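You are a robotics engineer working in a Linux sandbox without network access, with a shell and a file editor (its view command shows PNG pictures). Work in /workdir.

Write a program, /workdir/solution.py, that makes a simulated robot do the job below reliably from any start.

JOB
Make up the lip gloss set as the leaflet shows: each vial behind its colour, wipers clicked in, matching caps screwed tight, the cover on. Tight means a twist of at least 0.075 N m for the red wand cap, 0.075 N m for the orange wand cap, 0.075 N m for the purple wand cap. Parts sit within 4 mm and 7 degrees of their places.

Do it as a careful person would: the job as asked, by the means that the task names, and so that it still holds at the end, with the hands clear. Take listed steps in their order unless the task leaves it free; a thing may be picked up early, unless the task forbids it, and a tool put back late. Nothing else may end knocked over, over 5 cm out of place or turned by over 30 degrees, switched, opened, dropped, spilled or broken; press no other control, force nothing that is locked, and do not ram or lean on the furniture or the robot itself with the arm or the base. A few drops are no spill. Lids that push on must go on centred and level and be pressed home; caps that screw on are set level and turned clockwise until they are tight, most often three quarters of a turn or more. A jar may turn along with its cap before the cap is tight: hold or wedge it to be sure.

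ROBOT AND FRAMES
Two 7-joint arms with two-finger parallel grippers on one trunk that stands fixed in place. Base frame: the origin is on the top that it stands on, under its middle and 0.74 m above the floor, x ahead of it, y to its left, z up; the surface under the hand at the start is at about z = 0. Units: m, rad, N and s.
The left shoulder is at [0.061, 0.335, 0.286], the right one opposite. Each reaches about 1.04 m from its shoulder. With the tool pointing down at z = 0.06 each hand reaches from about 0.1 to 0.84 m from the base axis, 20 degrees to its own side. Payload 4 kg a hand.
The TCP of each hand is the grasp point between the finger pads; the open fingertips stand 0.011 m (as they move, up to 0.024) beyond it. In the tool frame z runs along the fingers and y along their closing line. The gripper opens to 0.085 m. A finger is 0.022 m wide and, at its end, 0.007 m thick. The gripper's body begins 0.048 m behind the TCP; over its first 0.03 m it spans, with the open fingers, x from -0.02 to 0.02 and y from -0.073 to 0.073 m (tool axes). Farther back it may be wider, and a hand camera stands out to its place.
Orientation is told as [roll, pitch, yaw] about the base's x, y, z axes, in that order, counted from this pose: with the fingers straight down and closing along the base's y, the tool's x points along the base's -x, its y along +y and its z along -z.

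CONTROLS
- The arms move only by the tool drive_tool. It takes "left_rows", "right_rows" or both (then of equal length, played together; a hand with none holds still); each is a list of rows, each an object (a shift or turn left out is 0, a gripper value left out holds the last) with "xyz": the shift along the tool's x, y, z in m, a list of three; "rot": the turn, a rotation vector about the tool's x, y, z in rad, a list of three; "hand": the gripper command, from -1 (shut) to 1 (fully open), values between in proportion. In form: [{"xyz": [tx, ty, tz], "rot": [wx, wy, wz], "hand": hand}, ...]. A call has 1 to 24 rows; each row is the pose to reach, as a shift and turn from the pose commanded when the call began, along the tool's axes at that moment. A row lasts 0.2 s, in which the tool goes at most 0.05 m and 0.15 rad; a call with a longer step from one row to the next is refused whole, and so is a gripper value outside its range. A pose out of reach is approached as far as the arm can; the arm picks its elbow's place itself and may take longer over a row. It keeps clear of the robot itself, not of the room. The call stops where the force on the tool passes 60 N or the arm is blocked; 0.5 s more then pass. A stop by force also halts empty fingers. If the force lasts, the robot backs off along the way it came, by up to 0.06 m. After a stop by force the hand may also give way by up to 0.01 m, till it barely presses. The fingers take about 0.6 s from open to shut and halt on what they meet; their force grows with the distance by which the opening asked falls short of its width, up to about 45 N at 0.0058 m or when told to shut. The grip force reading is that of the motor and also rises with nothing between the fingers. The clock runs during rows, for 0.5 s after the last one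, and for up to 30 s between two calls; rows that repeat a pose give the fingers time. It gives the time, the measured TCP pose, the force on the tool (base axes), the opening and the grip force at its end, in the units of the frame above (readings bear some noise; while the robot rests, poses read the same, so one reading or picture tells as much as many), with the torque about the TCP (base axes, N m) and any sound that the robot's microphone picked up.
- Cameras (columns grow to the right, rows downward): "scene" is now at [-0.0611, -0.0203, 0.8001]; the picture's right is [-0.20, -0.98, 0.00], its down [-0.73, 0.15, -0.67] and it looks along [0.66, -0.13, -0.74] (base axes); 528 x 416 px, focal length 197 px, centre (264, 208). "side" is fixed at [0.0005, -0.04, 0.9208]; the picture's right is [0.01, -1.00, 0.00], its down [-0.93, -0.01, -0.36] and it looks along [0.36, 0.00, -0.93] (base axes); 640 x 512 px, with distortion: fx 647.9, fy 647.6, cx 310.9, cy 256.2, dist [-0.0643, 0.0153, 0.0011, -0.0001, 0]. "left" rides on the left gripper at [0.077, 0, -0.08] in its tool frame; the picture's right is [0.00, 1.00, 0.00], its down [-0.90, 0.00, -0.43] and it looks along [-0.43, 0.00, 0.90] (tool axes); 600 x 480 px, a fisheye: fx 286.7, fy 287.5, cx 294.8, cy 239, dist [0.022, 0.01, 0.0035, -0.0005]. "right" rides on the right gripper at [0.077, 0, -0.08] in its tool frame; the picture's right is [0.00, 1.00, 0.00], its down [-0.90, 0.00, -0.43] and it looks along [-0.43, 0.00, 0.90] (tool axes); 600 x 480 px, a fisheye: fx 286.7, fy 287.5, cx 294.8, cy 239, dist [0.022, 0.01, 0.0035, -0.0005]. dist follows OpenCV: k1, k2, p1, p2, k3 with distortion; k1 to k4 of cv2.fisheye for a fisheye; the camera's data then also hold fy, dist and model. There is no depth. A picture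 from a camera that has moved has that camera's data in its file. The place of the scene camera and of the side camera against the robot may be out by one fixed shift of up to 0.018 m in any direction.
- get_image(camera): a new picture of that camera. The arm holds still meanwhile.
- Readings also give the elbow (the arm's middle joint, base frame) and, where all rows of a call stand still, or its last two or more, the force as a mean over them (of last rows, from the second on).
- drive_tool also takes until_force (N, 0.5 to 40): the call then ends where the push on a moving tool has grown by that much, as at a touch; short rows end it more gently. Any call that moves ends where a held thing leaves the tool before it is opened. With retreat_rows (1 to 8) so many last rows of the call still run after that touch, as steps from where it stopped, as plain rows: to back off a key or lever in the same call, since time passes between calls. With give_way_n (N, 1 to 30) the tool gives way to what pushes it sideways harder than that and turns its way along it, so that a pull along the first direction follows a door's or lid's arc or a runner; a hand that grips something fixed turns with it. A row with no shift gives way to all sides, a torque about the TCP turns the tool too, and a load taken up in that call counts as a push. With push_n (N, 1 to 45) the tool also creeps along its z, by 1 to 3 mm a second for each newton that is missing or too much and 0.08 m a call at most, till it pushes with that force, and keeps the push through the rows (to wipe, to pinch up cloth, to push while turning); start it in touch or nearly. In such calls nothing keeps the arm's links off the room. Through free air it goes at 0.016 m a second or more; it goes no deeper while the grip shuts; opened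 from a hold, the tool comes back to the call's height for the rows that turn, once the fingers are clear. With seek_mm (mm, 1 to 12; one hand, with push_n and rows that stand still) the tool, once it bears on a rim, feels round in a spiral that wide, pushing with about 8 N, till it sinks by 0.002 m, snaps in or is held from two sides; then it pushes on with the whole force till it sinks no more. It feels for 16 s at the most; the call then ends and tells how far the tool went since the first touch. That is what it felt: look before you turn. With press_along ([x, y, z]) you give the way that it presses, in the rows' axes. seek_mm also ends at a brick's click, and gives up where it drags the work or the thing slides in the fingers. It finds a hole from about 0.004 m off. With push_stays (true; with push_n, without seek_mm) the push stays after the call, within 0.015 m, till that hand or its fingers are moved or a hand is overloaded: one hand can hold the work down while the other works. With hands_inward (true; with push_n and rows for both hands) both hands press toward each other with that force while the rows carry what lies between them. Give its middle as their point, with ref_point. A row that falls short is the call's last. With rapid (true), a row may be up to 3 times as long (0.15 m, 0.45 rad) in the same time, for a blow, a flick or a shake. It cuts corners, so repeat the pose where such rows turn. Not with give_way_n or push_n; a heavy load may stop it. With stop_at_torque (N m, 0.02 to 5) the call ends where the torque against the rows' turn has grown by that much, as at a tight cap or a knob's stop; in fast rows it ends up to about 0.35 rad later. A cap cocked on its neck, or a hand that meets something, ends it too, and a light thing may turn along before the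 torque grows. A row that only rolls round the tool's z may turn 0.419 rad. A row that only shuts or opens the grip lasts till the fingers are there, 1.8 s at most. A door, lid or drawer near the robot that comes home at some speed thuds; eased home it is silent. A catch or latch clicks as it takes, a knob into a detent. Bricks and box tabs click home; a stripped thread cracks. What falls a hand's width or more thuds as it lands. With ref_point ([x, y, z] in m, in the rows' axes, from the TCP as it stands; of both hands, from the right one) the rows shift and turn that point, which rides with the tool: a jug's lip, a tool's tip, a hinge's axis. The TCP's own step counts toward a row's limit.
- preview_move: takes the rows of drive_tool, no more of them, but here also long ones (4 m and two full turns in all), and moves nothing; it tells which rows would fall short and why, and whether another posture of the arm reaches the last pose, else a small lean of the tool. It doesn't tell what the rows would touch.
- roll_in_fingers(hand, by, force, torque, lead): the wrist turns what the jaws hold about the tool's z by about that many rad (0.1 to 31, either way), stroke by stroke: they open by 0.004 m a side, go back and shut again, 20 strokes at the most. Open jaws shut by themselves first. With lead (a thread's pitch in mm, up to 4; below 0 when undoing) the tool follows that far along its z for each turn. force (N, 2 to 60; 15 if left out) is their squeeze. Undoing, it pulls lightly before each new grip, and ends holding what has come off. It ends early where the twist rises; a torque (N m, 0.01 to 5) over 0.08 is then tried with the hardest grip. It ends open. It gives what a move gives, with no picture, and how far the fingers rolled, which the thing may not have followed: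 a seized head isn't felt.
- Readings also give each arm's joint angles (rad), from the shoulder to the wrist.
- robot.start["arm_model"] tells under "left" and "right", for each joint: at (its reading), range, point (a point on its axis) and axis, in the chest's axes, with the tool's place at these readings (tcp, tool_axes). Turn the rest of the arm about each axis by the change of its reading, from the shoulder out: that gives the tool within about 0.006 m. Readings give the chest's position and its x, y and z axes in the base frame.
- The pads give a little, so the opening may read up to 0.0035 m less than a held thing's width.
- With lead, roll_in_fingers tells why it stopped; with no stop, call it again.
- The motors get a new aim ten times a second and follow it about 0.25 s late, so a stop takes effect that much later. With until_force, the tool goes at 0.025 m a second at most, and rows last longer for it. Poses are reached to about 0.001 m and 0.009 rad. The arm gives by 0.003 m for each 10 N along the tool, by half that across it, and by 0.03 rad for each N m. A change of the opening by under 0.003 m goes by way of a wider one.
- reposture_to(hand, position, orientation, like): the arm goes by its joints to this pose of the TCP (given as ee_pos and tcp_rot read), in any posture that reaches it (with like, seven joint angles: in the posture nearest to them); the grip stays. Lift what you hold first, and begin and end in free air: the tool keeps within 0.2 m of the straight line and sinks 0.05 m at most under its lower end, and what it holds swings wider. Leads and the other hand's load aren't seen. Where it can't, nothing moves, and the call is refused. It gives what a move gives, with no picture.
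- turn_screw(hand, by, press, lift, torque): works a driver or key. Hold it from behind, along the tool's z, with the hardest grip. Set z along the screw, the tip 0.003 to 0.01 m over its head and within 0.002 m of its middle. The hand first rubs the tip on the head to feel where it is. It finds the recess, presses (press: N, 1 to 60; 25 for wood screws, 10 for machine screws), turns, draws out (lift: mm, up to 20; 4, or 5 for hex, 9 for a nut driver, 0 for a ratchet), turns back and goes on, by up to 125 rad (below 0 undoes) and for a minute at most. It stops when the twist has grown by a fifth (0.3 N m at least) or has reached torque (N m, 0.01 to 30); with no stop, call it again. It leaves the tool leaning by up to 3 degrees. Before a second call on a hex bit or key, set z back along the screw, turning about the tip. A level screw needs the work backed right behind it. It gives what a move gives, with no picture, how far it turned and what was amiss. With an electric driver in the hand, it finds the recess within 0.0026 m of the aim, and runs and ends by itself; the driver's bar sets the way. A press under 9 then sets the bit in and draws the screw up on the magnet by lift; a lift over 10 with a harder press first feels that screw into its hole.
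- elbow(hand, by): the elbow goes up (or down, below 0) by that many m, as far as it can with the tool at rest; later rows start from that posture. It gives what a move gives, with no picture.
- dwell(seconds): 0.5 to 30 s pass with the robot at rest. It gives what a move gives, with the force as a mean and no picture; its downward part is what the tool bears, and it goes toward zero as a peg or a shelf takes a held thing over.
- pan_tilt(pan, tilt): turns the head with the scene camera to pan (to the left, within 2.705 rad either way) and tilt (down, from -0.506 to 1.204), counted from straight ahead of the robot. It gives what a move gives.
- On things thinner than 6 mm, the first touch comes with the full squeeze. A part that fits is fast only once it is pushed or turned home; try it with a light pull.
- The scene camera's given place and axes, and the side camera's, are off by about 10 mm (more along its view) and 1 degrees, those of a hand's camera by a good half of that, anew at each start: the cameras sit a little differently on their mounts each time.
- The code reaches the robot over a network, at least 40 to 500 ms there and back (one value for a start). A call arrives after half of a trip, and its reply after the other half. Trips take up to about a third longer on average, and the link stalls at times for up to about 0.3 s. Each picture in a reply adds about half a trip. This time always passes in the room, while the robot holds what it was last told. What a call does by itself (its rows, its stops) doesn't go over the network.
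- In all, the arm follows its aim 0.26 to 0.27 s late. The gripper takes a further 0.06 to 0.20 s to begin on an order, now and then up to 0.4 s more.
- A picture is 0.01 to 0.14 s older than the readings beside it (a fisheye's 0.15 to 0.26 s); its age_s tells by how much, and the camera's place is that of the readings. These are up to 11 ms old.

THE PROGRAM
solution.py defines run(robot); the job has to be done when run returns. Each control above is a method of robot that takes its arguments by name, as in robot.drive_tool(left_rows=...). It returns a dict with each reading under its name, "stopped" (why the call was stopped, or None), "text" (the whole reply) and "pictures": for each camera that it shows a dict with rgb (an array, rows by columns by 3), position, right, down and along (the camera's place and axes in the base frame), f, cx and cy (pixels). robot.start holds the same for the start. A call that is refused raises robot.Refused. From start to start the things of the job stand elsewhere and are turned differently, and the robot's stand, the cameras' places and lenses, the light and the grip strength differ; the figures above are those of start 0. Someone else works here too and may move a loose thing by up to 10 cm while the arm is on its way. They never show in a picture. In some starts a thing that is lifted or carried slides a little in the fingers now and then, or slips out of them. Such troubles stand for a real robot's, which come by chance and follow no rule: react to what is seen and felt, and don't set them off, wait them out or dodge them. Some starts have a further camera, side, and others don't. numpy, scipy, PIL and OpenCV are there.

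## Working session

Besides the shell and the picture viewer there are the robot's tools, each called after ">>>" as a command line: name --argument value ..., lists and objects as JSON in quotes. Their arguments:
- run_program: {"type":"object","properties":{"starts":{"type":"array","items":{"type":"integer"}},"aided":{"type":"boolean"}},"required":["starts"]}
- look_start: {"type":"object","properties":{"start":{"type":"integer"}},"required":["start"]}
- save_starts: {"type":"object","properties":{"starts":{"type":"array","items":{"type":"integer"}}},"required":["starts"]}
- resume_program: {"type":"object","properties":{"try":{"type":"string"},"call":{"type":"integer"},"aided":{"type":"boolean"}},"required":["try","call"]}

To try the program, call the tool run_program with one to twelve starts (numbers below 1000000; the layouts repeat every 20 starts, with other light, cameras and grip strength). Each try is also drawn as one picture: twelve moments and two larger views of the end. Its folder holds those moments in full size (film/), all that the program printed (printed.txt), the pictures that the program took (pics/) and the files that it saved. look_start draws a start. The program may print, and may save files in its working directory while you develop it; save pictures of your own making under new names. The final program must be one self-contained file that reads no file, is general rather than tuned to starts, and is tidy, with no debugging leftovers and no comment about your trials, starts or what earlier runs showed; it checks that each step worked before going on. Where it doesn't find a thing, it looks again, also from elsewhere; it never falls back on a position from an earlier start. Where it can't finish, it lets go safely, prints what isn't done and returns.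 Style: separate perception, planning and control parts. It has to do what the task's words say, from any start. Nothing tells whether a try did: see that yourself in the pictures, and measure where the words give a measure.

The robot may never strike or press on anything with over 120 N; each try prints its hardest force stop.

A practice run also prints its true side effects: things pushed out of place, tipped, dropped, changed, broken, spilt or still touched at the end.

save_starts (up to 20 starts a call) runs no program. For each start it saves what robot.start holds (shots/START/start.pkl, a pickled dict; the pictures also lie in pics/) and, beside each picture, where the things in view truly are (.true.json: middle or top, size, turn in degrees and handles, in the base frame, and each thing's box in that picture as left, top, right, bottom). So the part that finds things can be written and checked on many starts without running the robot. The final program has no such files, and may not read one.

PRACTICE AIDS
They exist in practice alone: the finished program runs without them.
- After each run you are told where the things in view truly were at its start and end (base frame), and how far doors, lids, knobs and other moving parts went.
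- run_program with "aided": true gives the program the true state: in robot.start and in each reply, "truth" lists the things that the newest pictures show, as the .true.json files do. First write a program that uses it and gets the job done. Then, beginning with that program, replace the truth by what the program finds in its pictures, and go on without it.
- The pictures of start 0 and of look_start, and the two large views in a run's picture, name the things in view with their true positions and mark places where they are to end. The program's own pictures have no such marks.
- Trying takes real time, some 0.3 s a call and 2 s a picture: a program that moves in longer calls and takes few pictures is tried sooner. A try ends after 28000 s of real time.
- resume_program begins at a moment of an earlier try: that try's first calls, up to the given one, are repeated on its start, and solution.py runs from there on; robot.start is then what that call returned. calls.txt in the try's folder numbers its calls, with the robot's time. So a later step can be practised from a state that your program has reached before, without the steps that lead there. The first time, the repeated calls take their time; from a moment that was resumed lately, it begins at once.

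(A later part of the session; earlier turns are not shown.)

```bash
cd /workdir; cat dev/p2_find.py dev/p3_scene.py
```

```text
# ======================================================================================
# Perception: the things and how to find them
# ======================================================================================

@dataclass
class Model:
    """One sort of thing.  Things with patches (each a paint and points that show it) are found by
    their blobs, at any of their tilts; the others by the marks on their top, at one of their levels."""
    kind: str
    standing: Shape
    boxes: list
    symmetry: int
    allowed: np.ndarray
    bare: Shape = None
    patches: tuple = ()
    tilts: tuple = ()
    levels: tuple = (0.0,)
    headings: tuple = tuple(np.radians(np.arange(0, 180, 4)))
    least_support: float = 0.5

    @property
    def sure_support(self):
        return 0.5 + self.least_support / 2

    @property
    def landmarks(self):
        """Points around its top and at its middle that a good view of the thing shows."""
        box = self.boxes[0]
        return np.r_[rectangle(*box.high), [self.standing.middle]]

    def shape(self, pose):
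        """Upright, a thing's lower parts are hidden or in shadow; otherwise it shows in full."""
        return self.bare if self.bare and tilt(pose) > 0.3 else self.standing

    def above_table(self, pose):
        return all(box.moved(pose).corners()[:, 2].min() > -0.015 for box in self.boxes)


def vial_model(colour):
    body = np.r_[block(VIAL_HALF, VIAL_HALF - 0.0006, 0, VIAL_SHOULDER).corners(),
                 block(VIAL_HALF - 0.0006, VIAL_HALF, 0, VIAL_SHOULDER).corners()]
    neck = cylinder(NECK_RADIUS, VIAL_SHOULDER, VIAL_HEIGHT)
    bore = loop(circle(NECK_BORE, VIAL_HEIGHT, 20)[::-1], "light")
    shape = Shape((0, 0, VIAL_SHOULDER / 2), (bore,), ((body, colour), (neck, "any")))
    boxes = [block(VIAL_HALF, VIAL_HALF, 0, VIAL_SHOULDER), block(NECK_RADIUS, NECK_RADIUS, 0, VIAL_HEIGHT)]
    patches = ((colour, lattice((-0.008, 0.008), (-0.008, 0.008), (0.004, 0.02, 0.04, 0.054))),
               ("white", circle(0.007, VIAL_HEIGHT - 0.002, 8)))
    return Model("vial", shape, boxes, 4, freedom(height=0.01, tip=0.02), shape, patches, (0, 30, 60, 90, 180))


def wiper_model():
    bore = loop(circle(WIPER_BORE, WIPER_HEIGHT, 20)[::-1], "light")
    middle = (0, 0, WIPER_FLANGE)
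    ring = Shape(middle, (loop(circle(WIPER_RADIUS, WIPER_HEIGHT), "light"), bore))
    body = np.r_[circle(WIPER_FOOT, 0), cylinder(WIPER_BODY, WIPER_TAPER, WIPER_FLANGE)]
    bare = Shape(middle, (bore,), ((cylinder(WIPER_RADIUS, WIPER_FLANGE, WIPER_HEIGHT), "any"), (body, "any")))
    return Model("wiper", ring, [block(WIPER_RADIUS, WIPER_RADIUS, 0, WIPER_HEIGHT)], 12,
                 freedom(height=0.01, tip=0.03, spin=1e-5), bare, (("white", circle(WIPER_BODY, 0.014, 8)),),
                 (0, 40, 79, 180), least_support=0.6)


def cap_model(colour):
    middle = (0, 0, CAP_HEIGHT / 2)
    bodies = ((cylinder(CAP_RADIUS, CAP_BAND, CAP_HEIGHT), colour), (cylinder(CAP_RADIUS, 0, CAP_BAND), "any"),
              (cylinder(WAND_RADIUS, -WAND_LENGTH, 0)[::2], "any"))
    boxes = [block(CAP_RADIUS, CAP_RADIUS, 0, CAP_HEIGHT), block(WAND_RADIUS, WAND_RADIUS, -WAND_LENGTH, 0)]
    patches = ((colour, cylinder(0.008, 0.007, 0.028)[::4]), ("white", lattice([0], [0], np.arange(-0.046, 0, 0.006))))
    return Model("cap", Shape(middle, (), bodies[:2]), boxes, 12, freedom(height=0.01, tip=0.01, spin=1e-5),
                 Shape(middle, (), bodies), patches, (0, 30, 55, 78, 90, 105, 130))


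def cover_model():
    top = rectangle(*COVER_HALF, COVER_HEIGHT)
    shape = Shape((0, 0, COVER_HEIGHT), (loop(top, "any"), loop(circle(BADGE_RADIUS, COVER_HEIGHT), "any")),
                  ((np.r_[rectangle(*COVER_HALF, 0), top], "any"),))
    return Model("cover", shape, [block(*COVER_HALF, 0, COVER_HEIGHT)], 2, freedom(height=0.01, tip=0.02), shape,
                 levels=(0.001, BOARD_TOP + 0.001), least_support=0.4)


def stand_model():
    sockets = [loop(rectangle(SOCKET_HALF, SOCKET_HALF, STAND_TOP, x)[::-1], "light") for x in SOCKETS]
    plinth = loop(rectangle(*PLINTH_HALF, PLINTH_TOP), "any")
    shape = Shape((0, 0, STAND_TOP), (loop(rectangle(*STAND_HALF, STAND_TOP), "grey"), *sockets, plinth))
    boxes = [block(*STAND_HALF, 0, STAND_TOP), block(*PLINTH_HALF, 0, PLINTH_TOP)]
    return Model("stand", shape, boxes, 2, freedom(), shape, least_support=0.6)


def board_model(felt_half, *fittings):
    shape = Shape((0, 0, BOARD_TOP), (loop(rectangle(*felt_half, BOARD_TOP), "grey"),))
    boxes = [block(*np.add(felt_half, BOARD_RIM), 0, BOARD_TOP), *fittings]
    return Model("board", shape, boxes, 2, freedom(), least_support=0.35)


def leaflet_model():
    """The leaflet's frame lies in the middle of its foot, with x pointing away from its reader."""
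    lean = turn(y=LEAFLET_LEAN)
    edge = apply(lean, [(0, y * LEAFLET_HALF, z * LEAFLET_HEIGHT / 3) for y, z in ((1, 1), (1, 0), (-1, 0), (-1, 1))])
    boxes = [Box(lean, (0, -LEAFLET_HALF, 0), (0.02, LEAFLET_HALF, LEAFLET_HEIGHT)),
             Box(np.eye(4), (0.07, -LEAFLET_HALF, 0), (LEAFLET_DEPTH, LEAFLET_HALF, 0.11))]
    return Model("leaflet", Shape((0, 0, 0), (Stroke(edge[:-1], edge[1:], "grey"),)), boxes, 1, freedom(),
                 headings=tuple(np.radians(np.arange(-15, 16))), least_support=0.2)


def refine(model, guess, views, screens=(), reach=8.0):
    """Fit a thing at rest, from a guess at its pose."""
    allowed = model.allowed if tilt(guess) < 0.3 else freedom(height=0.01, tip=0.2)
    fit = fit_shape(model.shape(guess), guess, views, allowed, screens, reach)
    if model.shape(fit.pose) is not model.shape(guess):
        fit = fit_shape(model.shape(fit.pose), fit.pose, views, allowed, screens, 3)
    if 1e-3 < tilt(fit.pose) < 1.5 * model.allowed[3]:
        middle = model.standing.middle
        upright = shift(*apply(fit.pose, middle) - middle) @ turn(z=heading(fit.pose))
        fit = fit_shape(model.standing, upright, views, model.allowed * (1, 1, 1, 1e-4, 1e-4, 1), screens, 2)
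    return fit


def refine_held(model, guess, view):
    """Fit a thing between the fingers, where it may have slid down or swivelled."""
    axes = turn(z=np.arctan2(-view.tool[0, 1], view.tool[1, 1]))[:3, :3]
    slid = np.array([0.0001, 0.0001, 0.005, 0.002, 0.002, 0.002])
    swivelled = np.array([0.002, 0.0001, 0.005, 0.002, 0.1, 0.002])
    close, loose = (max((fit_shape(model.bare, raised(guess, -slide), [view], allowed, (), reach, axes)
                         for slide in (0, 0.004, 0.008)), key=lambda fit: fit.support)
                    for allowed, reach in ((slid, 8), (swivelled, 16)))
    return loose if loose.support > close.support + 0.15 else close


def paint_share(views, paint, points, screens=()):
    """How much of those points (along the last axis) that the views show has the paint."""
    seen = np.array([view.shows(points, screens) for view in views])
    shares = np.array([sample(view.haze[paint], view.project(points)) for view in views])
    return (shares * seen).sum((0, -1)) / np.maximum(seen.sum((0, -1)), 1)


def believable(model, fit):
    views = [edges.view for edges in fit.edges]
    painted = all(paint_share(views, paint, apply(fit.pose, points)) > 0.3 for paint, points in model.patches[:1])
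    borne_out = fit.support >= model.least_support and fit.witnesses >= min(2, len(views))
    return painted and borne_out and model.above_table(fit.pose)


def blob_rays(view, paint):
    """Rays to the middles of those blobs of a paint that have the size of a part."""
    _, _, stats, middles = cv2.connectedComponentsWithStats(np.uint8(view.haze[paint] > 0.4))
    widths, areas = stats[:, 2:4].max(1), stats[:, 4]
    return view.rays(middles[(areas > 25) & (widths < (50 if paint == "white" else 200))])


def blob_places(views, paint, screens):
    """Points over the table where the rays to blobs meet, those that most views agree on first."""
    points = []
    for (a, a_rays), (b, b_rays) in itertools.combinations([(v, blob_rays(v, paint)) for v in views], 2):
        for first, second in itertools.product(a_rays, b_rays):
            normal = np.cross(first, second)
            if length(normal) > 0.12:
                s, t, miss = np.linalg.solve(np.c_[first, -second, unit(normal)], b.eye - a.eye)
                if abs(miss) < 0.009 and 0.06 < min(s, t) and max(s, t) < 0.45:
                    points.append(a.eye + s * first + miss / 2 * unit(normal))
    points = np.reshape(points, (-1, 3))
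    points = points[(points[:, 2] > -0.012) & (points[:, 2] < 0.13)]
    for box in screens:
        points = points[box.distance(points) > 0]
    places = []
    while len(points):
        near = length(points[:, None] - points) < 0.009
        members = near[near.sum(1).argmax()]
        places.append(np.median(points[members], 0))
        points = points[~members]
    return places


def attitudes(model, degrees):
    """The ways in which a thing may be turned at a given tilt."""
    if degrees % 180:
        headings = spins(8 if len(model.patches) == 1 else 48)
    else:
        headings = spins(16)[:4 if model.symmetry == 4 else 1]
    return [spin @ turn(y=np.radians(degrees)) for spin in headings]


def blob_guesses(model, views, screens):
    """Batches of likely poses of a painted thing: first upright ones, then fallen ones."""
    places = blob_places(views, model.patches[0][0], screens)[:6]
    for tilts, place in itertools.product((model.tilts[:1], model.tilts[1:]), places):
        poses = [shift(*place) @ attitude @ shift(*np.negative(model.standing.middle))
                 for degrees in tilts for attitude in attitudes(model, degrees)]
        poses = list(filter(model.above_table, poses))
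        if poses and len(model.patches) > 1:
            close = nearest_views(views, place, screens)
            main, other = (paint_share(close, paint, np.array([apply(pose, points) for pose in poses]), screens)
                           for paint, points in model.patches)
            poses = [poses[k] for k in np.argsort(-main - other / 2)[:4] if main[k] > 0.3]
        yield poses


MAP_CELL = 0.002
MAP_GRID = np.stack(np.meshgrid(np.arange(-0.05, 0.72, MAP_CELL), np.arange(-0.62, 0.74, MAP_CELL), [0.0],
                                indexing="ij"), -1)[:, :, 0]
DIRECTIONS = np.arange(16) * np.pi / 8


def edge_maps(views, cue, height):
    """For each direction, a map of how well the views agree on such an edge at a given height."""
    totals = np.zeros((len(DIRECTIONS), *MAP_GRID.shape[:2]), np.float32)
    counts = np.zeros(MAP_GRID.shape[:2], np.float32)
    for view in views:
        middle = (view.eye[:2] - MAP_GRID[0, 0, :2]) / MAP_CELL
        radius = 1.2 * (view.eye[2] - height) / MAP_CELL
        window = tuple(slice(max(0, int(m - radius)), int(m + radius)) for m in middle)
        points = MAP_GRID[window] + (0, 0, height)
        seen = view.shows(points)
        smooth = cv2.GaussianBlur(view.images["grey" if cue == "any" else cue], (0, 0), 1.0)
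        fall = -np.stack(np.gradient(sample(smooth, view.project(points))), -1)
        strength, angle = ramp(length(fall), 2, 7) * seen, np.arctan2(fall[..., 1], fall[..., 0])
        for total, direction in zip(totals, DIRECTIONS):
            agreement = np.cos(angle - np.float32(direction))
            edges = strength * ramp(abs(agreement) if cue == "any" else agreement, 0.85, 0.95)
            total[window] += seen * cv2.dilate(np.float32(edges), np.ones((3, 3)))
        counts[window] += seen
    return (totals + 0.02) / (counts + 0.1)


def mark_guesses(model, views, near=None):
    """Likely poses of an upright thing: where the marks on its top best match the views' edges."""
    top, marks = model.standing.middle[2], model.standing.marks
    points, ways = map(np.concatenate, zip(*(m.spread(length(m.ends - m.starts) / 0.007) for m in marks)))
    points, ways = points[points[:, 2] == top], ways[points[:, 2] == top]
    rows, columns = MAP_GRID.shape[:2]
    border = int(length(points[:, :2]).max() / MAP_CELL) + 2
    wanted = np.float32(1 if near is None else length(MAP_GRID[..., :2] - near[:2]) < 0.13)
    found = []
    for level in model.levels:
        maps = np.pad(edge_maps(views, marks[0].cue, level + top), ((0,), (border,), (border,)))
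        for angle in model.headings:
            cells = np.round(apply(turn(z=angle), points)[:, :2] / MAP_CELL).astype(int) + border
            normals = np.round((np.arctan2(-ways[:, 0], ways[:, 1]) + angle) / DIRECTIONS[1]).astype(int)
            score = np.zeros((rows, columns), np.float32)
            for (row, column), normal in zip(cells, normals % len(DIRECTIONS)):
                score += maps[normal, row:row + rows, column:column + columns]
            score = cv2.blur(score, (3, 3)) * wanted
            place = MAP_GRID[np.unravel_index(score.argmax(), score.shape)]
            found.append((score.max(), shift(*place[:2], level) @ turn(z=angle)))
    guesses = []
    for _, pose in sorted(found, key=lambda item: -item[0]):
        if all(length(pose[:3, 3] - other[:3, 3]) > 0.008 for other in guesses):
            guesses.append(pose)
    return guesses[:3]


def nearest_views(views, point, screens=(), count=4):
    """The views that show a point best."""
    def cost(view):
        return length(view.eye - point) + 1.0 * ~view.shows([point])[0] + 0.2 * ~view.shows([point], screens)[0]
    return sorted(views, key=cost)[:count]


def guess_batches(model, views, screens, expected, near):
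    if expected is not None:
        yield [expected]
    if model.patches:
        yield from blob_guesses(model, views, screens)
    else:
        yield mark_guesses(model, views, near)


def search(model, views, screens=(), expected=None, near=None):
    """The best fit of a thing, at its expected pose or anywhere else in the views, or None."""
    best = None
    for guesses in guess_batches(model, views, screens, expected, near):
        for guess in guesses:
            fit = refine(model, guess, nearest_views(views, apply(guess, model.standing.middle), screens), screens)
            if believable(model, fit) and (best is None or fit.support > best.support):
                best = fit
        if best and best.support > model.sure_support:
            break
    return best


def sight_stand(model, view, near=None):
    """Fit the stand in one view of a camera whose mount is still in doubt."""
    allowed = freedom(height=0.01, tip=0.02)
    return max((fit_shape(model.standing, guess, [view], allowed) for guess in mark_guesses(model, [view], near)),
               key=lambda fit: fit.support)


def read_labels(stand, views, screens=()):
    """How clearly labels show on a stand's front face, and their colours from left to right.
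    They are compared with the white between them, which lies in the same light."""
    places = sorted((*SOCKETS, SOCKETS[0] / 2, SOCKETS[2] / 2))
    points = apply(stand, [lattice(x + np.linspace(-0.005, 0.005, 5), [-STAND_HALF[1]], [LABEL_LEVEL])
                           for x in places])
    facing = [view for view in views
              if unit(apply(inverse(stand), view.eye))[1] < -0.22 and view.shows(points, screens).all()]
    if not facing:
        return 0.0, None
    logs = np.log(np.median([sample(view.rgb, view.project(points)).mean(1) for view in facing], 0) + 3)
    labels = logs[::2] - logs[1::2].mean(0)
    red, blue = (labels[:, [0, 2]] - labels[:, [1]]).T
    by_hue = sorted(COLOURS, key=HUES.get)
    return np.median(red + 0.48 * blue), [by_hue[rank] for rank in np.arctan2(blue, red).argsort().argsort()]


# ======================================================================================
# Perception: what is known of the scene
# ======================================================================================

NEAREST_LEAFLET = shift(0.33, -0.04)


@dataclass(eq=False)
class Thing:
    """A thing with its pose, which is None while it is lost or held, and the views that showed it."""
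    name: str
    model: Model
    pose: np.ndarray = None
    views: tuple = ()
    last_place: tuple = (0.3, 0.0, 0.0)
    last_axis: tuple = (1.0, 0.0, 0.0)

    @property
    def middle(self):
        return apply(self.pose, self.model.standing.middle)

    @property
    def boxes(self):
        return [box.moved(self.pose) for box in self.model.boxes]

    def turn_round(self):
        """Swap the front and the back, which its outline does not tell apart."""
        self.pose = self.pose @ turn(z=np.pi)
        self.last_axis = self.pose[:3, 0]


def room_boxes(leaflet):
    """The robot's fixed parts, the shelf over the leaflet, and the walls behind it and to its left."""
    x, y = leaflet[:2, 3]
    shoulders = [block(0.055, 0.055, 0, 0.34).moved(shift(0.061, side * 0.335)) for side in (1, -1)]
    corners = [((-0.2, -0.045, 0), (0.05, 0.045, 0.9)), ((x - 0.02, -1, 0.64), (1, 1, 1)),
               ((x + 0.22, -1, 0), (1, 1, 1)), ((-1, y + 0.60, 0), (1, 1, 1))]
    return shoulders + [Box(np.eye(4), low, high) for low, high in corners]


class Scene:
    """The things of the job, kept up to date from views."""

    def __init__(self):
        self.leaflet = Thing("leaflet", leaflet_model(), NEAREST_LEAFLET)
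        self.stand = Thing("stand", stand_model())
        self.vials = {colour: Thing(f"{colour} vial", vial_model(colour)) for colour in COLOURS}
        self.wipers = {colour: Thing("wiper", wiper_model()) for colour in COLOURS}
        self.caps = {colour: Thing(f"{colour} cap", cap_model(colour)) for colour in COLOURS}
        self.cover = Thing("cover", cover_model())
        self.vial_board = Thing("vial board", board_model(VIAL_FELT_HALF))
        self.wand_board = Thing("wand board", board_model(WAND_FELT_HALF, Box(np.eye(4), *RACK_CORNERS)))
        self.parts = [*self.vials.values(), *self.caps.values(), *self.wipers.values(), self.cover]
        self.room = room_boxes(NEAREST_LEAFLET)
        self.seated = {}

    def known(self):
        things = (self.leaflet, self.stand, *self.parts, self.vial_board, self.wand_board)
        return [thing for thing in things if thing.pose is not None]

    def screens(self, thing):
        """Boxes that may hide a thing; the leaflet's are wide enough to blot out its pictures."""
        return [box.grown(0.012 if other is self.leaflet else 0.0005)
                for other in self.known() if other not in (thing, self.cover)
                for box in other.boxes if box.high[2] > BOARD_TOP]

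    def put(self, thing, pose, views=()):
        """Note a thing's pose; what is seated in the stand moves with it."""
        if thing.model.symmetry == 2 and thing.last_axis @ pose[:3, 0] < 0:
            pose = pose @ turn(z=np.pi)
        thing.pose, thing.views = on_table(pose) if thing is self.stand else pose, tuple(views)
        thing.last_place, thing.last_axis = thing.middle, pose[:3, 0]
        if thing is self.stand:
            for part, seat in self.seated.items():
                part.pose = thing.pose @ seat

    def seat(self, thing):
        self.seated[thing] = inverse(self.stand.pose) @ thing.pose

    def lose(self, thing):
        self.seated.pop(thing, None)
        thing.pose = None

    def locate(self, thing, views, near=None, sure=False):
        """Find a thing in views and note its pose.  Returns whether it was found."""
        fit = search(thing.model, views, self.screens(thing), thing.pose, near)
        if fit is None or (sure and fit.support < thing.model.sure_support):
            return False
        self.put(thing, fit.pose, [edges.view for edges in fit.edges])
        return True

    def locate_all(self, views):
        self.locate(self.leaflet, views)
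        for part in self.parts:
            self.locate(part, views)
        for board, parts in ((self.vial_board, self.vials), (self.wand_board, self.caps)):
            near = np.median([part.last_place for part in parts.values()], 0)
            if self.locate(board, views, near) and apply(inverse(board.pose), near)[1] > 0:
                board.turn_round()

    def missing(self, thing, views):
        """Whether views that show a thing's place fail to show the thing there."""
        shape, screens = thing.model.shape(thing.pose), self.screens(thing)
        fit = fit_shape(shape, thing.pose, views, freedom(0.0003, 0.0003, spin=0.003), screens, 2)
        return len(np.concatenate(fit.hits)) >= 16 and fit.support < thing.model.least_support

    def track(self, thing, views):
        """Find a thing again in close views, and follow the things around it that have been moved.
        Returns whether it was found."""
        for other in self.known():
            distance = length((other.middle - thing.middle)[:2])
            if other is self.stand and other is not thing and distance < 0.06:
                self.locate(other, views)
            elif other is not thing and other not in self.seated and distance < 0.17 and self.missing(other, views):
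                self.locate(other, views, other.middle, sure=True)
        self.seated.pop(thing, None)
        return self.locate(thing, views)

    def confirm(self, thing, view):
        """Whether a new view still shows a thing in its place; if so it joins the fit of its pose."""
        if self.missing(thing, [view]):
            return False
        self.put(thing, refine(thing.model, thing.pose, [*thing.views, view], self.screens(thing), 3).pose, thing.views)
        return True
```

```bash
cd /workdir; cat dev/p4_plan.py
```

```text
# ======================================================================================
# Planning: reach and clearance
# ======================================================================================

UPPER_ARM, FOREARM, HAND_LENGTH = 0.421, 0.3143, 0.3095
WRIST_SPAN = (0.262, 0.715)
JOINT_LIMITS = np.array([2.9, 2.1, 2.9, 2.5, 2.9, 1.95, 2.9])
SWIVELS = (0.0, 0.35, -0.35, 0.7, -0.7)
LINK_RADII = np.array([0.055, 0.055, 0.075, 0.06, 0.055, 0.055, 0.055, 0.055])
TALLEST_PART = 0.115
TRAVEL_FLOOR = 0.127
TABLE = Box(np.eye(4), (-1, -1, -1), (1, 1, 0))


def hand_boxes(opening):
    """The whole hand with its wrist and its camera, in the tool frame."""
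    camera = Box(np.eye(4), (0.04, -0.025, -0.13), (0.11, 0.025, -0.062))
    return [*finger_boxes(opening), block(0.045, 0.045, -0.36, -0.078), camera]


class Solid:
    """Boxes stacked into arrays, for quick tests of distance."""

    def __init__(self, boxes):
        self.axes = np.array([box.pose[:3, :3].T for box in boxes])
        self.middles = np.array([apply(box.pose, np.add(box.low, box.high) / 2) for box in boxes])
        self.halves = np.array([np.subtract(box.high, box.low) / 2 for box in boxes])

    def distance(self, points):
        beyond = abs(np.einsum("bij,pbj->pbi", self.axes, points[:, None] - self.middles)) - self.halves
        return length(np.maximum(beyond, 0)).min(1)

    def lowest(self, pose):
        return (apply(pose, self.middles)[:, 2] - (abs(self.axes @ pose[2, :3]) * self.halves).sum(1)).min()

    def aloft(self, pose):
        """The pose, raised as far as needed to pass over all the parts."""
        return raised(pose, max(0.0, TRAVEL_FLOOR - self.lowest(pose)))

    def gap(self, pose, other):
        """The gap, by separating axes, between this solid at a pose and another; below zero if they overlap."""
        mine, theirs = np.broadcast_arrays((self.axes @ pose[:3, :3].T)[:, None], other.axes)
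        crossed = np.cross(mine[:, :, :, None], theirs[:, :, None]).reshape(*mine.shape[:2], 9, 3)
        axes = np.concatenate([mine, theirs, unit(crossed + 1e-6 * mine[:, :, :1])], 2)
        apart = abs(axes @ (other.middles - apply(pose, self.middles)[:, None])[..., None])
        apart -= abs(axes @ mine.swapaxes(2, 3)) @ self.halves[:, None, :, None]
        apart -= abs(axes @ theirs.swapaxes(2, 3)) @ other.halves[..., None]
        return apart.max((2, 3)).min()


def roll_bend_roll(pose, sense):
    """A turn as three angles about z, y and z, with the middle one of the given sign."""
    return (np.arctan2(sense * pose[1, 2], sense * pose[0, 2]), sense * tilt(pose),
            np.arctan2(sense * pose[2, 1], -sense * pose[2, 0]))


class Reach:
    """An arm's kinematics."""

    def __init__(self, model, chest):
        self.shoulder = np.add(chest, [*model["point"][0][:2], model["point"][1][2]])
        sign = -np.sign(model["axis"][0][2])
        self.signs = np.array([-sign, 1, sign, 1, sign, 1, sign])
        self.park = tool_pose((0.31, 0.42 * sign, 0.17), -2.0 * sign)

    def bearing(self, point):
        return np.arctan2(point[1] - self.shoulder[1], point[0] - self.shoulder[0])

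    def wrist(self, tool):
        return tool[:3, 3] - HAND_LENGTH * tool[:3, 2] - self.shoulder

    def posture(self, tool, swivel=0.0):
        """The joint angles for a tool pose, with the elbow swivelled from its highest place."""
        wrist = self.wrist(tool)
        bend = np.clip((wrist @ wrist - UPPER_ARM ** 2 - FOREARM ** 2) / (2 * UPPER_ARM * FOREARM), -1, 1)
        elbow = np.arccos(bend)
        lift = np.arctan2(length(wrist[:2]), wrist[2]) - np.arctan2(FOREARM * np.sin(elbow), UPPER_ARM + FOREARM * bend)
        upper = turn(*swivel * unit(wrist)) @ turn(z=np.arctan2(wrist[1], wrist[0])) @ turn(y=lift)
        hand = inverse(upper @ turn(y=elbow)) @ tool @ turn(z=np.pi)
        return self.signs * (*roll_bend_roll(upper, np.copysign(1, -upper[2, 0])), elbow,
                             *roll_bend_roll(hand, np.copysign(1, hand[0, 2])))

    def chain(self, joints):
        """The tool pose, and points along the links that go with LINK_RADII."""
        q = self.signs * joints
        elbow = shift(*self.shoulder) @ turn(z=q[0]) @ turn(y=q[1]) @ shift(z=UPPER_ARM)
        wrist = elbow @ turn(z=q[2]) @ turn(y=q[3]) @ shift(z=FOREARM)
        tool = wrist @ turn(z=q[4]) @ turn(y=q[5]) @ turn(z=q[6] + np.pi) @ shift(z=HAND_LENGTH)
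        return tool, np.r_[np.linspace(self.shoulder, elbow[:3, 3], 6)[3:5], np.linspace(elbow[:3, 3], wrist[:3, 3], 6)]

    def strain(self, tool, joints):
        """How awkward a posture is; infinite where it is out of reach."""
        span, twist = length(self.wrist(tool)), abs(joints[6])
        if not WRIST_SPAN[0] < span < WRIST_SPAN[1] or (abs(joints) > JOINT_LIMITS).any():
            return np.inf
        return 0.1 * twist + ramp(twist, 2.1, 2.9) + ramp(span, 0.29, WRIST_SPAN[0]) + ramp(span, 0.55, 0.72)


class Space:
    """The free room around one arm with a given hand and load."""

    def __init__(self, reach, body, obstacles):
        self.reach, self.body, self.obstacles = reach, Solid(body), Solid(obstacles)

    def link_gap(self, points):
        return (self.obstacles.distance(points) - LINK_RADII).min()

    def posture(self, tool):
        """Joint angles for a pose that keep the links clear, with their strain; or None and infinity."""
        for swivel in SWIVELS:
            joints = self.reach.posture(tool, swivel)
            strain = self.reach.strain(tool, joints)
            if strain == np.inf:
                break
            if self.link_gap(self.reach.chain(joints)[1]) > 0:
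                return joints, strain + abs(swivel)
        return None, np.inf

    def cost(self, tool):
        """How hard it is to bring the tool straight down to a pose; infinite where it can't be done."""
        strain = max(self.posture(tool)[1], self.posture(self.body.aloft(tool))[1])
        gap = self.body.gap(tool, self.obstacles) if strain < np.inf else 0.0
        return strain + 2 * ramp(gap, 0.005, 0) + 0.5 * ramp(gap, 0.015, 0) if gap > 0.0005 else np.inf

    def gap(self, joints):
        tool, points = self.reach.chain(joints)
        return min(self.link_gap(points), self.body.gap(tool, self.obstacles), self.body.lowest(tool) - TALLEST_PART)

    def passable(self, start, end):
        gaps = [self.gap(joints) for joints in np.linspace(start, end, 14)]
        return min(gaps) > min(0, gaps[0], gaps[-1]) - 0.004

    def hubs(self, start, end):
        """Postures by way of which a blocked move may succeed."""
        halfway = self.body.aloft(self.reach.chain((start + end) / 2)[0])
        detours = [shift(x, 0, 0.01) @ halfway for x in (0, -0.06, 0.06, -0.12, 0.12)]
        for tool in (*detours, self.body.aloft(self.reach.park)):
            joints = self.posture(tool)[0]
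            if joints is not None:
                yield joints
                yield from (np.r_[joints[:6], other[6]] for other in (start, end))
        yield from (np.r_[start[:6], end[6]], np.r_[end[:6], start[6]])

    def route(self, start, goal):
        """Postures that lead by straight lines in the joints to a pose, or None."""
        end = self.posture(goal)[0]
        if end is None:
            return None
        if self.passable(start, end):
            return [end]
        return next(([hub, end] for hub in self.hubs(start, end)
                     if self.passable(start, hub) and self.passable(hub, end)), None)


# ======================================================================================
# Planning: grips, seats and viewpoints
# ======================================================================================

@dataclass
class Grip:
    """A way to hold a thing.  The middle of the fingertips lies at a height on the thing's axis, or
    shy of it; the hand leans from that axis and is turned about it by so many degrees."""
    width: float
    height: float
    lean: float = 0.0
    shy: float = 0.0
    yaw: float = 0.0
    play: float = 0.014
    squeeze: float = 0.004

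    @property
    def opening(self):
        return self.width + self.play

    def tools(self):
        """The tool's poses in the thing's frame, with the camera on either side."""
        tool = turn(z=np.radians(self.yaw)) @ tool_pose((self.shy, 0, self.height), 0, np.radians(self.lean))
        return [tool @ shift(z=-fingertip_reach(self.width)) @ spin for spin in spins(2 if self.lean else 1)]


GRIPS = {
    "vial": [Grip(0.022, *hold) for hold in ((0.032,), (0.034, 20, -0.003), (0.037, 35, -0.004), (0.046, 45),
                                             (0.030, 135))],
    "wiper": [Grip(0.0144, *hold, squeeze=0.0035)
              for hold in ((0.0065,), (0.0065, 20), (0.0075, 35, 0.0015), (0.0075, 35, 0.0036), (0.008, 45, 0.0024))]
    + [Grip(0.0112, 0.006, 135, 0.003, squeeze=0.0035)],
    "cap": [Grip(0.022, *hold) for hold in ((0.008,), (0.009, 20, -0.003), (0.011, 35, -0.003), (0.014, 45))],
    "cover": [Grip(0.042, *hold, play=0.018, squeeze=0.005) for hold in ((0.068,), (0.079, 20), (0.086, 35))],
    "stand": [Grip(0.036, height, lean, shy, squeeze=0.007)
              for height, lean in ((0.015, 0), (0.019, 25), (0.022, 45)) for shy in (0, 0.03)]
    + [Grip(0.061, height, lean, yaw=90, play=0.011, squeeze=0.007) for height, lean in ((0.02, 0), (0.027, 35))],
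}


@dataclass
class Seat:
    """Where a part ends, in the stand's frame, and three heights above that place: the one where it
    enters, the one where the close fit begins, and the highest at which it may be let go."""
    pose: np.ndarray
    entry: float
    catch: float
    rest: float

    def holds(self, stand, pose):
        offset = inverse(stand @ self.pose) @ pose
        return length(offset[:2, 3]) < 0.003 and -0.003 < offset[2, 3] < self.rest and tilt(offset) < 0.25


def vial_seat(socket):
    depth = STAND_TOP - SOCKET_FLOOR
    return Seat(shift(socket, 0, SOCKET_FLOOR), depth, depth, 0.004)


def wiper_seat(socket):
    depth = VIAL_HEIGHT - WIPER_SEAT
    return Seat(shift(socket, 0, SOCKET_FLOOR + WIPER_SEAT), depth, depth, 0.009)


def cap_seat(socket):
    depth = WIPER_SEAT + WIPER_HEIGHT - CAP_SEAT
    return Seat(shift(socket, 0, SOCKET_FLOOR + CAP_SEAT), depth + WAND_LENGTH, depth, CAP_RESTING - CAP_SEAT + 0.0025)


def cover_seat():
    return Seat(shift(z=PLINTH_TOP), SOCKET_FLOOR + CAP_SEAT + CAP_HEIGHT - PLINTH_TOP, STAND_TOP - PLINTH_TOP, 0.004)


def equivalents(model, pose):
    """The poses in which a thing is the same as in this one; for a round thing, two have y level."""
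    if model.symmetry > 4:
        pose = shift(*pose[:3, 3]) @ turn(z=np.arctan2(pose[1, 2], pose[0, 2] + 1e-6)) @ turn(y=tilt(pose))
    return [pose @ spin for spin in spins(model.symmetry)]


def lying(model):
    """The pose of a thing that lies on its side at the origin."""
    return shift(z=model.boxes[0].high[0] + 0.005) @ turn(y=np.pi / 2)


def between_pads(held):
    """A thing's pose in the tool frame once the pads have centred it and squared it to themselves."""
    squared = shift(held[0, 3], 0, held[2, 3]) @ turn(y=np.arctan2(held[0, 2], held[2, 2]))
    return max((squared @ spin for spin in spins(4)), key=lambda pose: pose[:3, 0] @ held[:3, 0])


@dataclass
class Pick:
    cost: float
    arm: "Arm"
    grip: Grip
    tool: np.ndarray


class Planner:
    """Chooses hands, grips and viewpoints.  While one arm works, the other is parked."""

    def __init__(self, scene, arms):
        self.scene, self.arms = scene, arms
        self.spurned = []

    def space(self, arm, opening=None, load=None, ignored=()):
        obstacles = [box for thing in self.scene.known() if thing not in ignored for box in thing.boxes]
        obstacles += [TABLE, *self.scene.room, *(box.grown(0.012) for box in self.scene.leaflet.boxes)]
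        for other in self.arms:
            if other is not arm:
                points = other.reach.chain(other.reach.posture(other.reach.park))[1]
                obstacles += [block(0.06, 0.06, -0.06, 0.06).moved(shift(*point)) for point in points]
                obstacles += [box.grown(0.015).moved(other.reach.park) for box in hand_boxes(other.opening)]
        body = hand_boxes(arm.opening if opening is None else opening) + (arm.load_boxes if load is None else load)
        return Space(arm.reach, body, obstacles)

    @contextmanager
    def trying(self, tool):
        """Remember a tool pose as one to avoid, unless the enclosed moves succeed."""
        self.spurned.append(tool)
        yield
        self.spurned.pop()

    def distaste(self, tool):
        """A penalty for tool poses like those that have led to a setback."""
        return 1.5 * sum(length(tool[:3, 3] - other[:3, 3]) < 0.03 and length(rotation_vector(inverse(other) @ tool)) < 0.3
                         for other in self.spurned)

    def easiest(self, space, tools):
        """The cheapest of some tool poses to come down to, with its cost."""
        costs = [space.cost(tool) + self.distaste(tool) + 3 * abs(tool[2, 1]) + 4 * (1 + tool[2, 2])
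                 if tool[2, 2] < -0.5 and abs(tool[2, 1]) < 0.6 else np.inf for tool in tools]
        return min(costs), tools[np.argmin(costs)]

    def placing(self, arm, thing, held, opening, goal):
        """The cost and the tool pose of setting down a thing that is held in a given way."""
        hosts = [other for other in self.scene.seated if length(other.pose[:2, 3] - goal[:2, 3]) < 0.005]
        return self.easiest(self.space(arm, opening, [], [thing, *hosts]),
                            [pose @ inverse(held) for pose in equivalents(thing.model, goal)])

    def pick(self, thing, goal):
        """The easiest way to take up a thing so that it can be set down at a goal, or None."""
        best = Pick(np.inf, None, None, None)
        for grip, arm in itertools.product(GRIPS[thing.model.kind], self.arms):
            space = self.space(arm, grip.opening, [], [thing])
            for grasp in grip.tools():
                cost, tool = self.easiest(space, [pose @ grasp for pose in equivalents(thing.model, thing.pose)])
                cost += 2.5 * length(arm.reach.wrist(tool))
                if cost < best.cost:
                    cost += self.placing(arm, thing, inverse(grasp), grip.opening, goal)[0]
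                if cost < best.cost:
                    best = Pick(cost, arm, grip, tool)
        return best if best.arm else None

    def overhead(self, thing, height, opening, arms, twist=0.0):
        """An arm and a pose, straight down with the fingertips at a height on a thing's axis, or None.
        The twist is the turn from the middle of the wrist's range that would suit best."""
        place = (*thing.middle[:2], height + fingertip_reach(opening))
        for arm in arms:
            space = self.space(arm, opening, [], [other for other in self.scene.known()
                                                  if length(other.middle[:2] - place[:2]) < 0.005])
            tools = {extra: tool_pose(place, arm.reach.bearing(place) + np.pi + twist + extra)
                     for extra in np.linspace(-3, 3, 13)}
            cost, extra = min((space.cost(tool) + self.distaste(tool) + 0.3 * abs(extra), extra)
                              for extra, tool in tools.items())
            if cost < np.inf:
                return arm, tools[extra]
        return None

    def viewpoint(self, arm, points, screens, cost, height=0.14):
        """The cost and the tool pose of the cheapest viewpoint that shows some points."""
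        space, middle = self.space(arm), np.mean(points, 0)
        offsets = np.linspace(-0.2, 0.2, 11)
        tools = [arm.pose] if space.body.lowest(arm.pose) > TALLEST_PART else []
        for spin in spins(12):
            above = space.body.aloft(shift(*middle[:2], height) @ spin @ TOOL_DOWN)
            tools += [shift(*offset) @ above for offset in lattice(offsets, offsets)]
        costs, best = [cost(tool) for tool in tools], (np.inf, None)
        for k in np.argsort(costs):
            if costs[k] >= best[0]:
                break
            total = costs[k] + 0.5 * space.posture(tools[k])[1] + self.distaste(tools[k])
            if total < best[0] and space.body.gap(tools[k], space.obstacles) > 0.01:
                seen = Viewpoint(arm.camera, tools[k], arm.opening, arm.load_boxes).shows(points, screens)
                total += 6 * (1 - seen.mean())
                if total < best[0] and seen.any():
                    best = total, tools[k]
        return best

    def close_view(self, arms, points, screens, views):
        """An arm and a pose that show some points from near by and from another side than the views do."""
        middle = np.mean(points, 0)

        def cost_for(arm):
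            here = arm.pose

            def cost(tool):
                camera = tool @ arm.camera.mount
                sight = middle - camera[:3, 3]
                parallax = min((length(unit(sight) - unit(middle - view.eye)) for view in views), default=1.0)
                effort = 2 * length(tool[:3, 3] - here[:3, 3]) + 0.2 * length(tool[:3, 0] - here[:3, 0])
                return 10 * length(sight) + 2 * (1 - unit(sight) @ camera[:3, 2]) + 3 * ramp(parallax, 0.6, 0) + effort
            return cost

        options = [(*self.viewpoint(arm, points, screens, cost_for(arm)), arm) for arm in arms]
        _, tool, arm = min(options, key=lambda option: option[0])
        return arm, tool

    def calibration_views(self, arm):
        """Poses that show the stand from different sides and heights, with the hand turned in between."""
        stand = self.scene.stand
        points = apply(stand.pose, rectangle(*STAND_HALF, STAND_TOP))
        for twist, aside, height in ((1.6, 0.1, 0.14), (0.8, -0.1, 0.19), (0.0, 0.0, 0.14), (-0.8, 0.1, 0.19),
                                     (-1.6, -0.1, 0.14)):
            yaw = arm.reach.bearing(stand.middle) + np.pi + twist * arm.reach.signs[6]
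            ideal = tool_pose((*stand.middle[:2], height), yaw) @ shift(-0.02, aside)
            tool = self.viewpoint(arm, points, self.scene.screens(stand), height=height, cost=lambda tool: (
                15 * length(tool[:3, 3] - ideal[:3, 3]) + 2 * length(tool[:3, 0] - ideal[:3, 0])))[1]
            if tool is not None:
                yield tool

    def workable(self, stand, most_cost=1.0):
        """Whether both hands can come straight down over all the sockets of a stand at this pose."""
        ignored = [self.scene.stand, *self.scene.seated]
        for arm in self.arms:
            space = self.space(arm, 0.034, [], ignored)
            for socket, height in itertools.product(SOCKETS[::2], (0.11, 0.2)):
                place = apply(stand, (socket, 0, height))
                yaws = arm.reach.bearing(place) + np.pi + np.array([-1, 0, 1])
                if length(place[:2]) < 0.15 or min(space.cost(tool_pose(place, yaw)) for yaw in yaws) > most_cost:
                    return False
        return True

    def free_places(self, thing, attitude):
        """Poses on the bare table for a thing, given by its pose at the origin, the nearest first."""
        body, obstacles = Solid(thing.model.boxes), self.space(self.arms[0], ignored=[thing, *self.scene.seated]).obstacles
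        places = lattice(np.arange(0.16, 0.45, 0.02), np.arange(-0.3, 0.31, 0.02), np.radians([0, 30, -30, 60, -60, 90]))
        for x, y, yaw in sorted(places, key=lambda p: length(p[:2] - thing.middle[:2]) + 0.03 * abs(p[2])):
            pose = shift(x, y) @ turn(z=yaw) @ attitude
            if all(body.gap(shift(*step) @ pose, obstacles) > 0 for step in circle(0.025, 0.004, 6)):
                yield pose
```

```bash
cd /workdir; cat dev/p5_ctrl.py dev/dbg.py
```

```text
# ======================================================================================
# Control
# ======================================================================================

ARM_GIVE = np.array([0.00015, 0.00015, 0.00035])
TIGHT_TWIST = 0.11


class Setback(Exception):
    """A step did not go as planned; the job looks again and tries once more."""


class Link:
    """Calls the robot, keeps its newest readings and counts the snaps that it has heard."""

    def __init__(self, robot):
        self.robot = robot
        self.readings = dict(robot.start)
        self.snaps = 0

    def call(self, control, **arguments):
        try:
            reply = getattr(self.robot, control)(**arguments)
        except self.robot.Refused as refusal:
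            raise Setback(f"{control} was refused: {refusal}") from refusal
        if "clock" in reply:
            self.readings = {**self.readings, **reply}
        self.snaps += "snap" in reply["text"]
        return reply


def paced(start, goal, step):
    """One pose for each row on the straight way to a goal, easing in and out."""
    way, turned = goal[:3, 3] - start[:3, 3], rotation_vector(inverse(start) @ goal)
    steps = max(length(way) / step, length(turned) / 0.1, 0.1)
    count = int(np.ceil(steps + min(2.0, steps)))
    speeds = np.minimum(np.minimum(np.arange(1, count + 1), np.arange(count, 0, -1)), 3)
    return [shift(*share * way) @ start @ turn(*share * turned) for share in np.cumsum(speeds) / speeds.sum()]


@dataclass
class Load:
    """A held thing, its pose in the tool frame, and the pose that it was taken from."""
    thing: Thing
    pose: np.ndarray
    grip: Grip
    origin: np.ndarray


class Arm:
    """One arm with its gripper and its camera."""

    def __init__(self, link, side):
        start = link.robot.start
        self.link, self.side = link, side
        self.reach = Reach(start["arm_model"][side], start["chest position"])
        self.camera = HandCamera(start["pictures"][side])
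        self.aim = self.pose
        self.load = None

    def reading(self, name):
        return self.link.readings[f"{self.side}_{name}"]

    @property
    def pose(self):
        return tool_pose(self.reading("ee_pos"), *self.reading("tcp_rot")[::-1])

    @property
    def unloaded_pose(self):
        """Where the tool would be if the arm did not give way to the force on it."""
        push = self.reading("force") @ self.pose[:3, :3]
        return self.pose @ shift(*(-ARM_GIVE * push * (abs(push) > 2)))

    @property
    def joints(self):
        return np.array(self.reading("joint angles"))

    @property
    def opening(self):
        return self.reading("gripper_width")

    @property
    def load_boxes(self):
        return [box.moved(self.load.pose) for box in self.load.thing.model.boxes] if self.load else []

    def is_at(self, pose):
        offset = inverse(self.pose) @ pose
        return length(offset[:3, 3]) < 0.004 and length(rotation_vector(offset)) < 0.05

    def look(self):
        picture = self.link.call("get_image", camera=self.side)["pictures"][self.side]
        return View(self.camera, picture["rgb"], self.pose, self.opening, self.load_boxes)

    def grips(self, grip):
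        """Whether the opening is that of fingers that have halted on the thing."""
        return grip.width - grip.squeeze + 0.001 < self.opening < grip.width + 0.004

    def check_load(self, since):
        """Raise a setback if the load has slipped out since the tool was at an earlier pose."""
        if self.load and not self.grips(self.load.grip):
            thing, self.load = self.load.thing, None
            thing.last_place = (since[:3, 3] + self.pose[:3, 3]) / 2
            raise Setback(f"the {thing.name} slipped out of the fingers")

    def reposture(self, joints, tool=None):
        """Go by a straight line in the joints to a posture, or to a pose in the posture nearest to it."""
        since, tool = self.pose, self.reach.chain(joints)[0] if tool is None else tool
        stopped = self.link.call("reposture_to", hand=self.side, position=tool[:3, 3].tolist(),
                                 orientation=tool_angles(tool)[::-1].tolist(), like=joints.tolist())["stopped"]
        self.aim = self.pose
        self.check_load(since)
        if stopped:
            raise Setback(f"the {self.side} arm was stopped: {stopped}")

    def drive(self, poses, opening=None, **options):
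        """Play one row for each pose.  Returns why the rows were stopped, or None."""
        hand = {} if opening is None else {"hand": float(2 * opening / FULL_OPENING - 1)}
        for first in range(0, len(poses), 24):
            since, part = self.pose, poses[first:first + 24]
            steps = [inverse(self.aim) @ pose for pose in part]
            rows = [{"xyz": step[:3, 3].tolist(), "rot": rotation_vector(step).tolist(), **hand} for step in steps]
            reply = self.link.call("drive_tool", **{f"{self.side}_rows": rows}, **options)
            stopped = reply["stopped"] or ("out of reach" if "out of reach" in reply["text"] else None)
            self.aim = self.unloaded_pose if stopped or "push_n" in options else part[-1]
            self.check_load(since)
            if stopped:
                return stopped
        return None

    def set_opening(self, opening):
        self.drive([self.aim], opening)

    def glide(self, goal, step=0.02, **options):
        """Go straight to a pose through free air."""
        stopped = self.drive(paced(self.aim, goal, step) + [goal], **options)
        if stopped:
            raise Setback(f"the {self.side} arm was stopped: {stopped}")

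    def descend(self, goal):
        """Go straight to a pose among the parts, ready to stop at a touch."""
        self.glide(goal, 0.005, until_force=4)

    def feel(self, goal, force=4, step=0.0015):
        """Creep toward a pose until the tool is pushed back.  Returns whether it was."""
        return self.drive(paced(self.aim, goal, step), until_force=force) is not None

    def settle(self, goal, point=(0, 0, 0), tolerance=0.0004):
        """Correct in free air until a point that rides with the tool is where the goal puts it."""
        for _ in range(4):
            miss = apply(goal, point) - apply(self.pose, point)
            turned = length(rotation_vector(inverse(self.pose) @ goal))
            if length(miss[:2]) < tolerance and abs(miss[2]) < 0.001 and turned < 0.01:
                break
            self.aim = shift(*-miss) @ goal if turned < 0.01 else self.pose
            self.drive([goal] * 2)

    def grasp(self, thing, grip):
        self.set_opening(grip.width - grip.squeeze)
        if not self.grips(grip):
            self.set_opening(grip.opening)
            raise Setback(f"the fingers missed the {thing.name}")
        self.load = Load(thing, between_pads(inverse(self.pose) @ thing.pose), grip, thing.pose)

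    def release(self):
        """Let go of the load.  Returns its pose at that moment."""
        load, pose, self.load = self.load, self.pose @ self.load.pose, None
        self.set_opening(load.grip.opening - 0.003)
        return pose

    def twist(self, count):
        """The mean of so many readings of the torque against a clockwise turn."""
        return np.mean([self.link.call("dwell", seconds=0.5)[f"{self.side}_ft_torque"][2] for _ in range(count)])

    def run_down(self):
        """Spin a cap down its thread.  Returns whether the twist rose."""
        reply = self.link.call("roll_in_fingers", hand=self.side, by=16.0, force=15.0, torque=0.1, lead=2.0)
        self.aim = self.pose
        return "twist" in (reply["stopped"] or "")

    def tighten(self, width):
        """Turn a cap on in small steps, bearing down so that the stand stays put.  Returns whether it is tight."""
        self.set_opening(width - 0.005)
        for _ in range(24):
            self.drive([self.aim @ turn(z=0.025)] * 2, push_n=8)
            if self.reading("ft_torque")[2] > 0.7 * TIGHT_TWIST and self.twist(6) > TIGHT_TWIST:
                return True
        return False



# ---- development only ----
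import pickle as _pk, sys as _sys, traceback as _tb, time as _time
_LOG=[]; _F=open('trace.txt','w'); _STATE={'T':{}}
np.set_printoptions(linewidth=200,suppress=True,precision=2)
def note(*a): print(*a,file=_F); _F.flush()
def ps(P): return '%s %s'%(np.round(P[:3,3]*1e3,1),np.round(np.degrees(Rotation.from_matrix(P[:3,:3]).as_euler('xyz')),1))
_call=Link.call
def _logged(self,control,**a):
    _STATE['n']=_STATE.get('n',0)+1
    who='>'.join(f.name for f in _tb.extract_stack()[:-1] if f.filename.endswith('solution.py') and f.name not in('run','drive','attempt','travel','install') and not f.name.startswith(('<','_')))
    try: r=_call(self,control,**a)
    except Exception as e: note('#%d'%_STATE['n'],who,control,'EXC',e); raise
    if r.get('truth'): _STATE['truth']=r['truth']
    opt={k:(round(v,3) if isinstance(v,float) else v) for k,v in a.items() if not k.endswith('rows') and k not in('like','position','orientation','hand','seconds')}
    if 'clock' in r:
        extra=[x for x in r['text'].split('\n') if not x.startswith(('left_','right_','chest','head','clock','truth')) and 'joints allow' not in x and 'stops so far' not in x]
        for h in SIDES:
            if a.get('hand')==h or h+'_rows' in a or (control=='dwell' and h==_STATE.get('h')):
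                _STATE['h']=h
                note('#%d'%_STATE['n'],'t=%.0f'%r['clock'],who,opt or '',h[0].upper(),np.array(r[h+'_ee_pos'])*1e3,r[h+'_tcp_rot'],'F',r[h+'_force'],'T',r[h+'_ft_torque'],'w %.1f'%(r[h+'_gripper_width']*1e3),r[h+'_gripper_force'],'q',np.round(r[h+'_joint angles'],1),'|',' / '.join(extra))
    else: note('#%d'%_STATE['n'],who,'PIC',len(_LOG))
    _STATE['who']=who
    return r
Link.call=_logged
_look0=Arm.look
def _look(self,*a,**k):
    v=_look0(self,*a,**k); v.index=len(_LOG); J=_STATE.get('job')
    _LOG.append(dict(side=self.side,png=cv2.imencode('.png',np.clip(v.rgb/v.camera.gain+.5,0,255).astype(np.uint8))[1],tool=v.tool,opening=v.opening,cam=v.camera.__dict__,truth=_STATE.get('truth'),who=_STATE['who'],call=_STATE['n'],
        load=[(b.pose,b.low,b.high) for b in v.load],held=self.load and (self.load.thing.name,self.load.pose),scene=J and [(t.name,t.pose) for t in J.scene.known()]))
    return v
Arm.look=_look
_NAMES={'stand':'gloss stand','leaflet':'gloss set leaflet','cover':'clear cover','wiper':'white wiper'}
_OFF={'vial':(0,0,.035),'cap':(0,0,-.0097),'wiper':(0,0,.0075),'cover':(0,0,.049),'stand':(0,0,.015),'leaflet':(.0965,0,.133),'board':(0,0,0)}
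def _err(thing,pose):
    n=_NAMES.get(thing.name,thing.name.replace(' cap',' wand cap') if 'cap' in thing.name else thing.name.replace(' vial',' gloss vial'))
    L=[t for t in _STATE.get('truth') or [] if t['name']==n]; c=apply(pose,_OFF[thing.model.kind])
    if not L: return ''
    t=min(L,key=lambda t:length(c-t['centre'])); return 'ERR %s yaw %s tilt %s'%(np.round((c-t['centre'])*1e3,1),t['yaw'],t['tilt'])
_search=search
def search(*a,**k):
    t=_time.process_time(); f=_search(*a,**k); _STATE['fit']='sup %.2f'%f.support if f else 'none'; _STATE['fit']+=' %.1fs'%(_time.process_time()-t); return f
_locate=Scene.locate
def _loc(self,thing,views,*a,**k):
    r=_locate(self,thing,views,*a,**k); note('  LOC',thing.name,[v.index for v in views][:6],r,_STATE['fit'],*((ps(thing.pose),_err(thing,thing.pose)) if r else ())); return r
Scene.locate=_loc
_confirm=Scene.confirm
def _conf(self,thing,view):
    f=fit_shape(thing.model.shape(thing.pose),thing.pose,[view],freedom(0.0003,0.0003,spin=0.003),self.screens(thing),2)
    r=_confirm(self,thing,view); note('  CONF',thing.name,r,'sup %.2f/%d'%(f.support,len(f.hits[0])),ps(thing.pose),_err(thing,thing.pose)); return r
Scene.confirm=_conf
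_rh=refine_held
def refine_held(model,guess,view):
    f=_rh(model,guess,view); th=[a.load.thing for a in _STATE['job'].arms if a.load][0]
    note('  HELD',th.name,'sup %.2f/%d'%(f.support,len(f.hits[0])),'moved',ps(inverse(guess)@f.pose),_err(th,f.pose)); return f
refine_held=refine_held
_sb=Setback.__init__
def _sbi(self,*a): note('  SETBACK',*a); _sb(self,*a)
Setback.__init__=_sbi
_ji=Job.__init__
def _jinit(self,robot): _ji(self,robot); _STATE['job']=self
Job.__init__=_jinit
_run=run
def run(robot):
    _STATE['truth']=robot.start.get('truth'); t=_time.time()
    try: _run(robot)
    except BaseException: note(_tb.format_exc()); raise
    finally: _pk.dump(_LOG,open('log.pkl','wb')); note('END real %.0f cpu %.0f'%(_time.time()-t,_time.process_time()))
```

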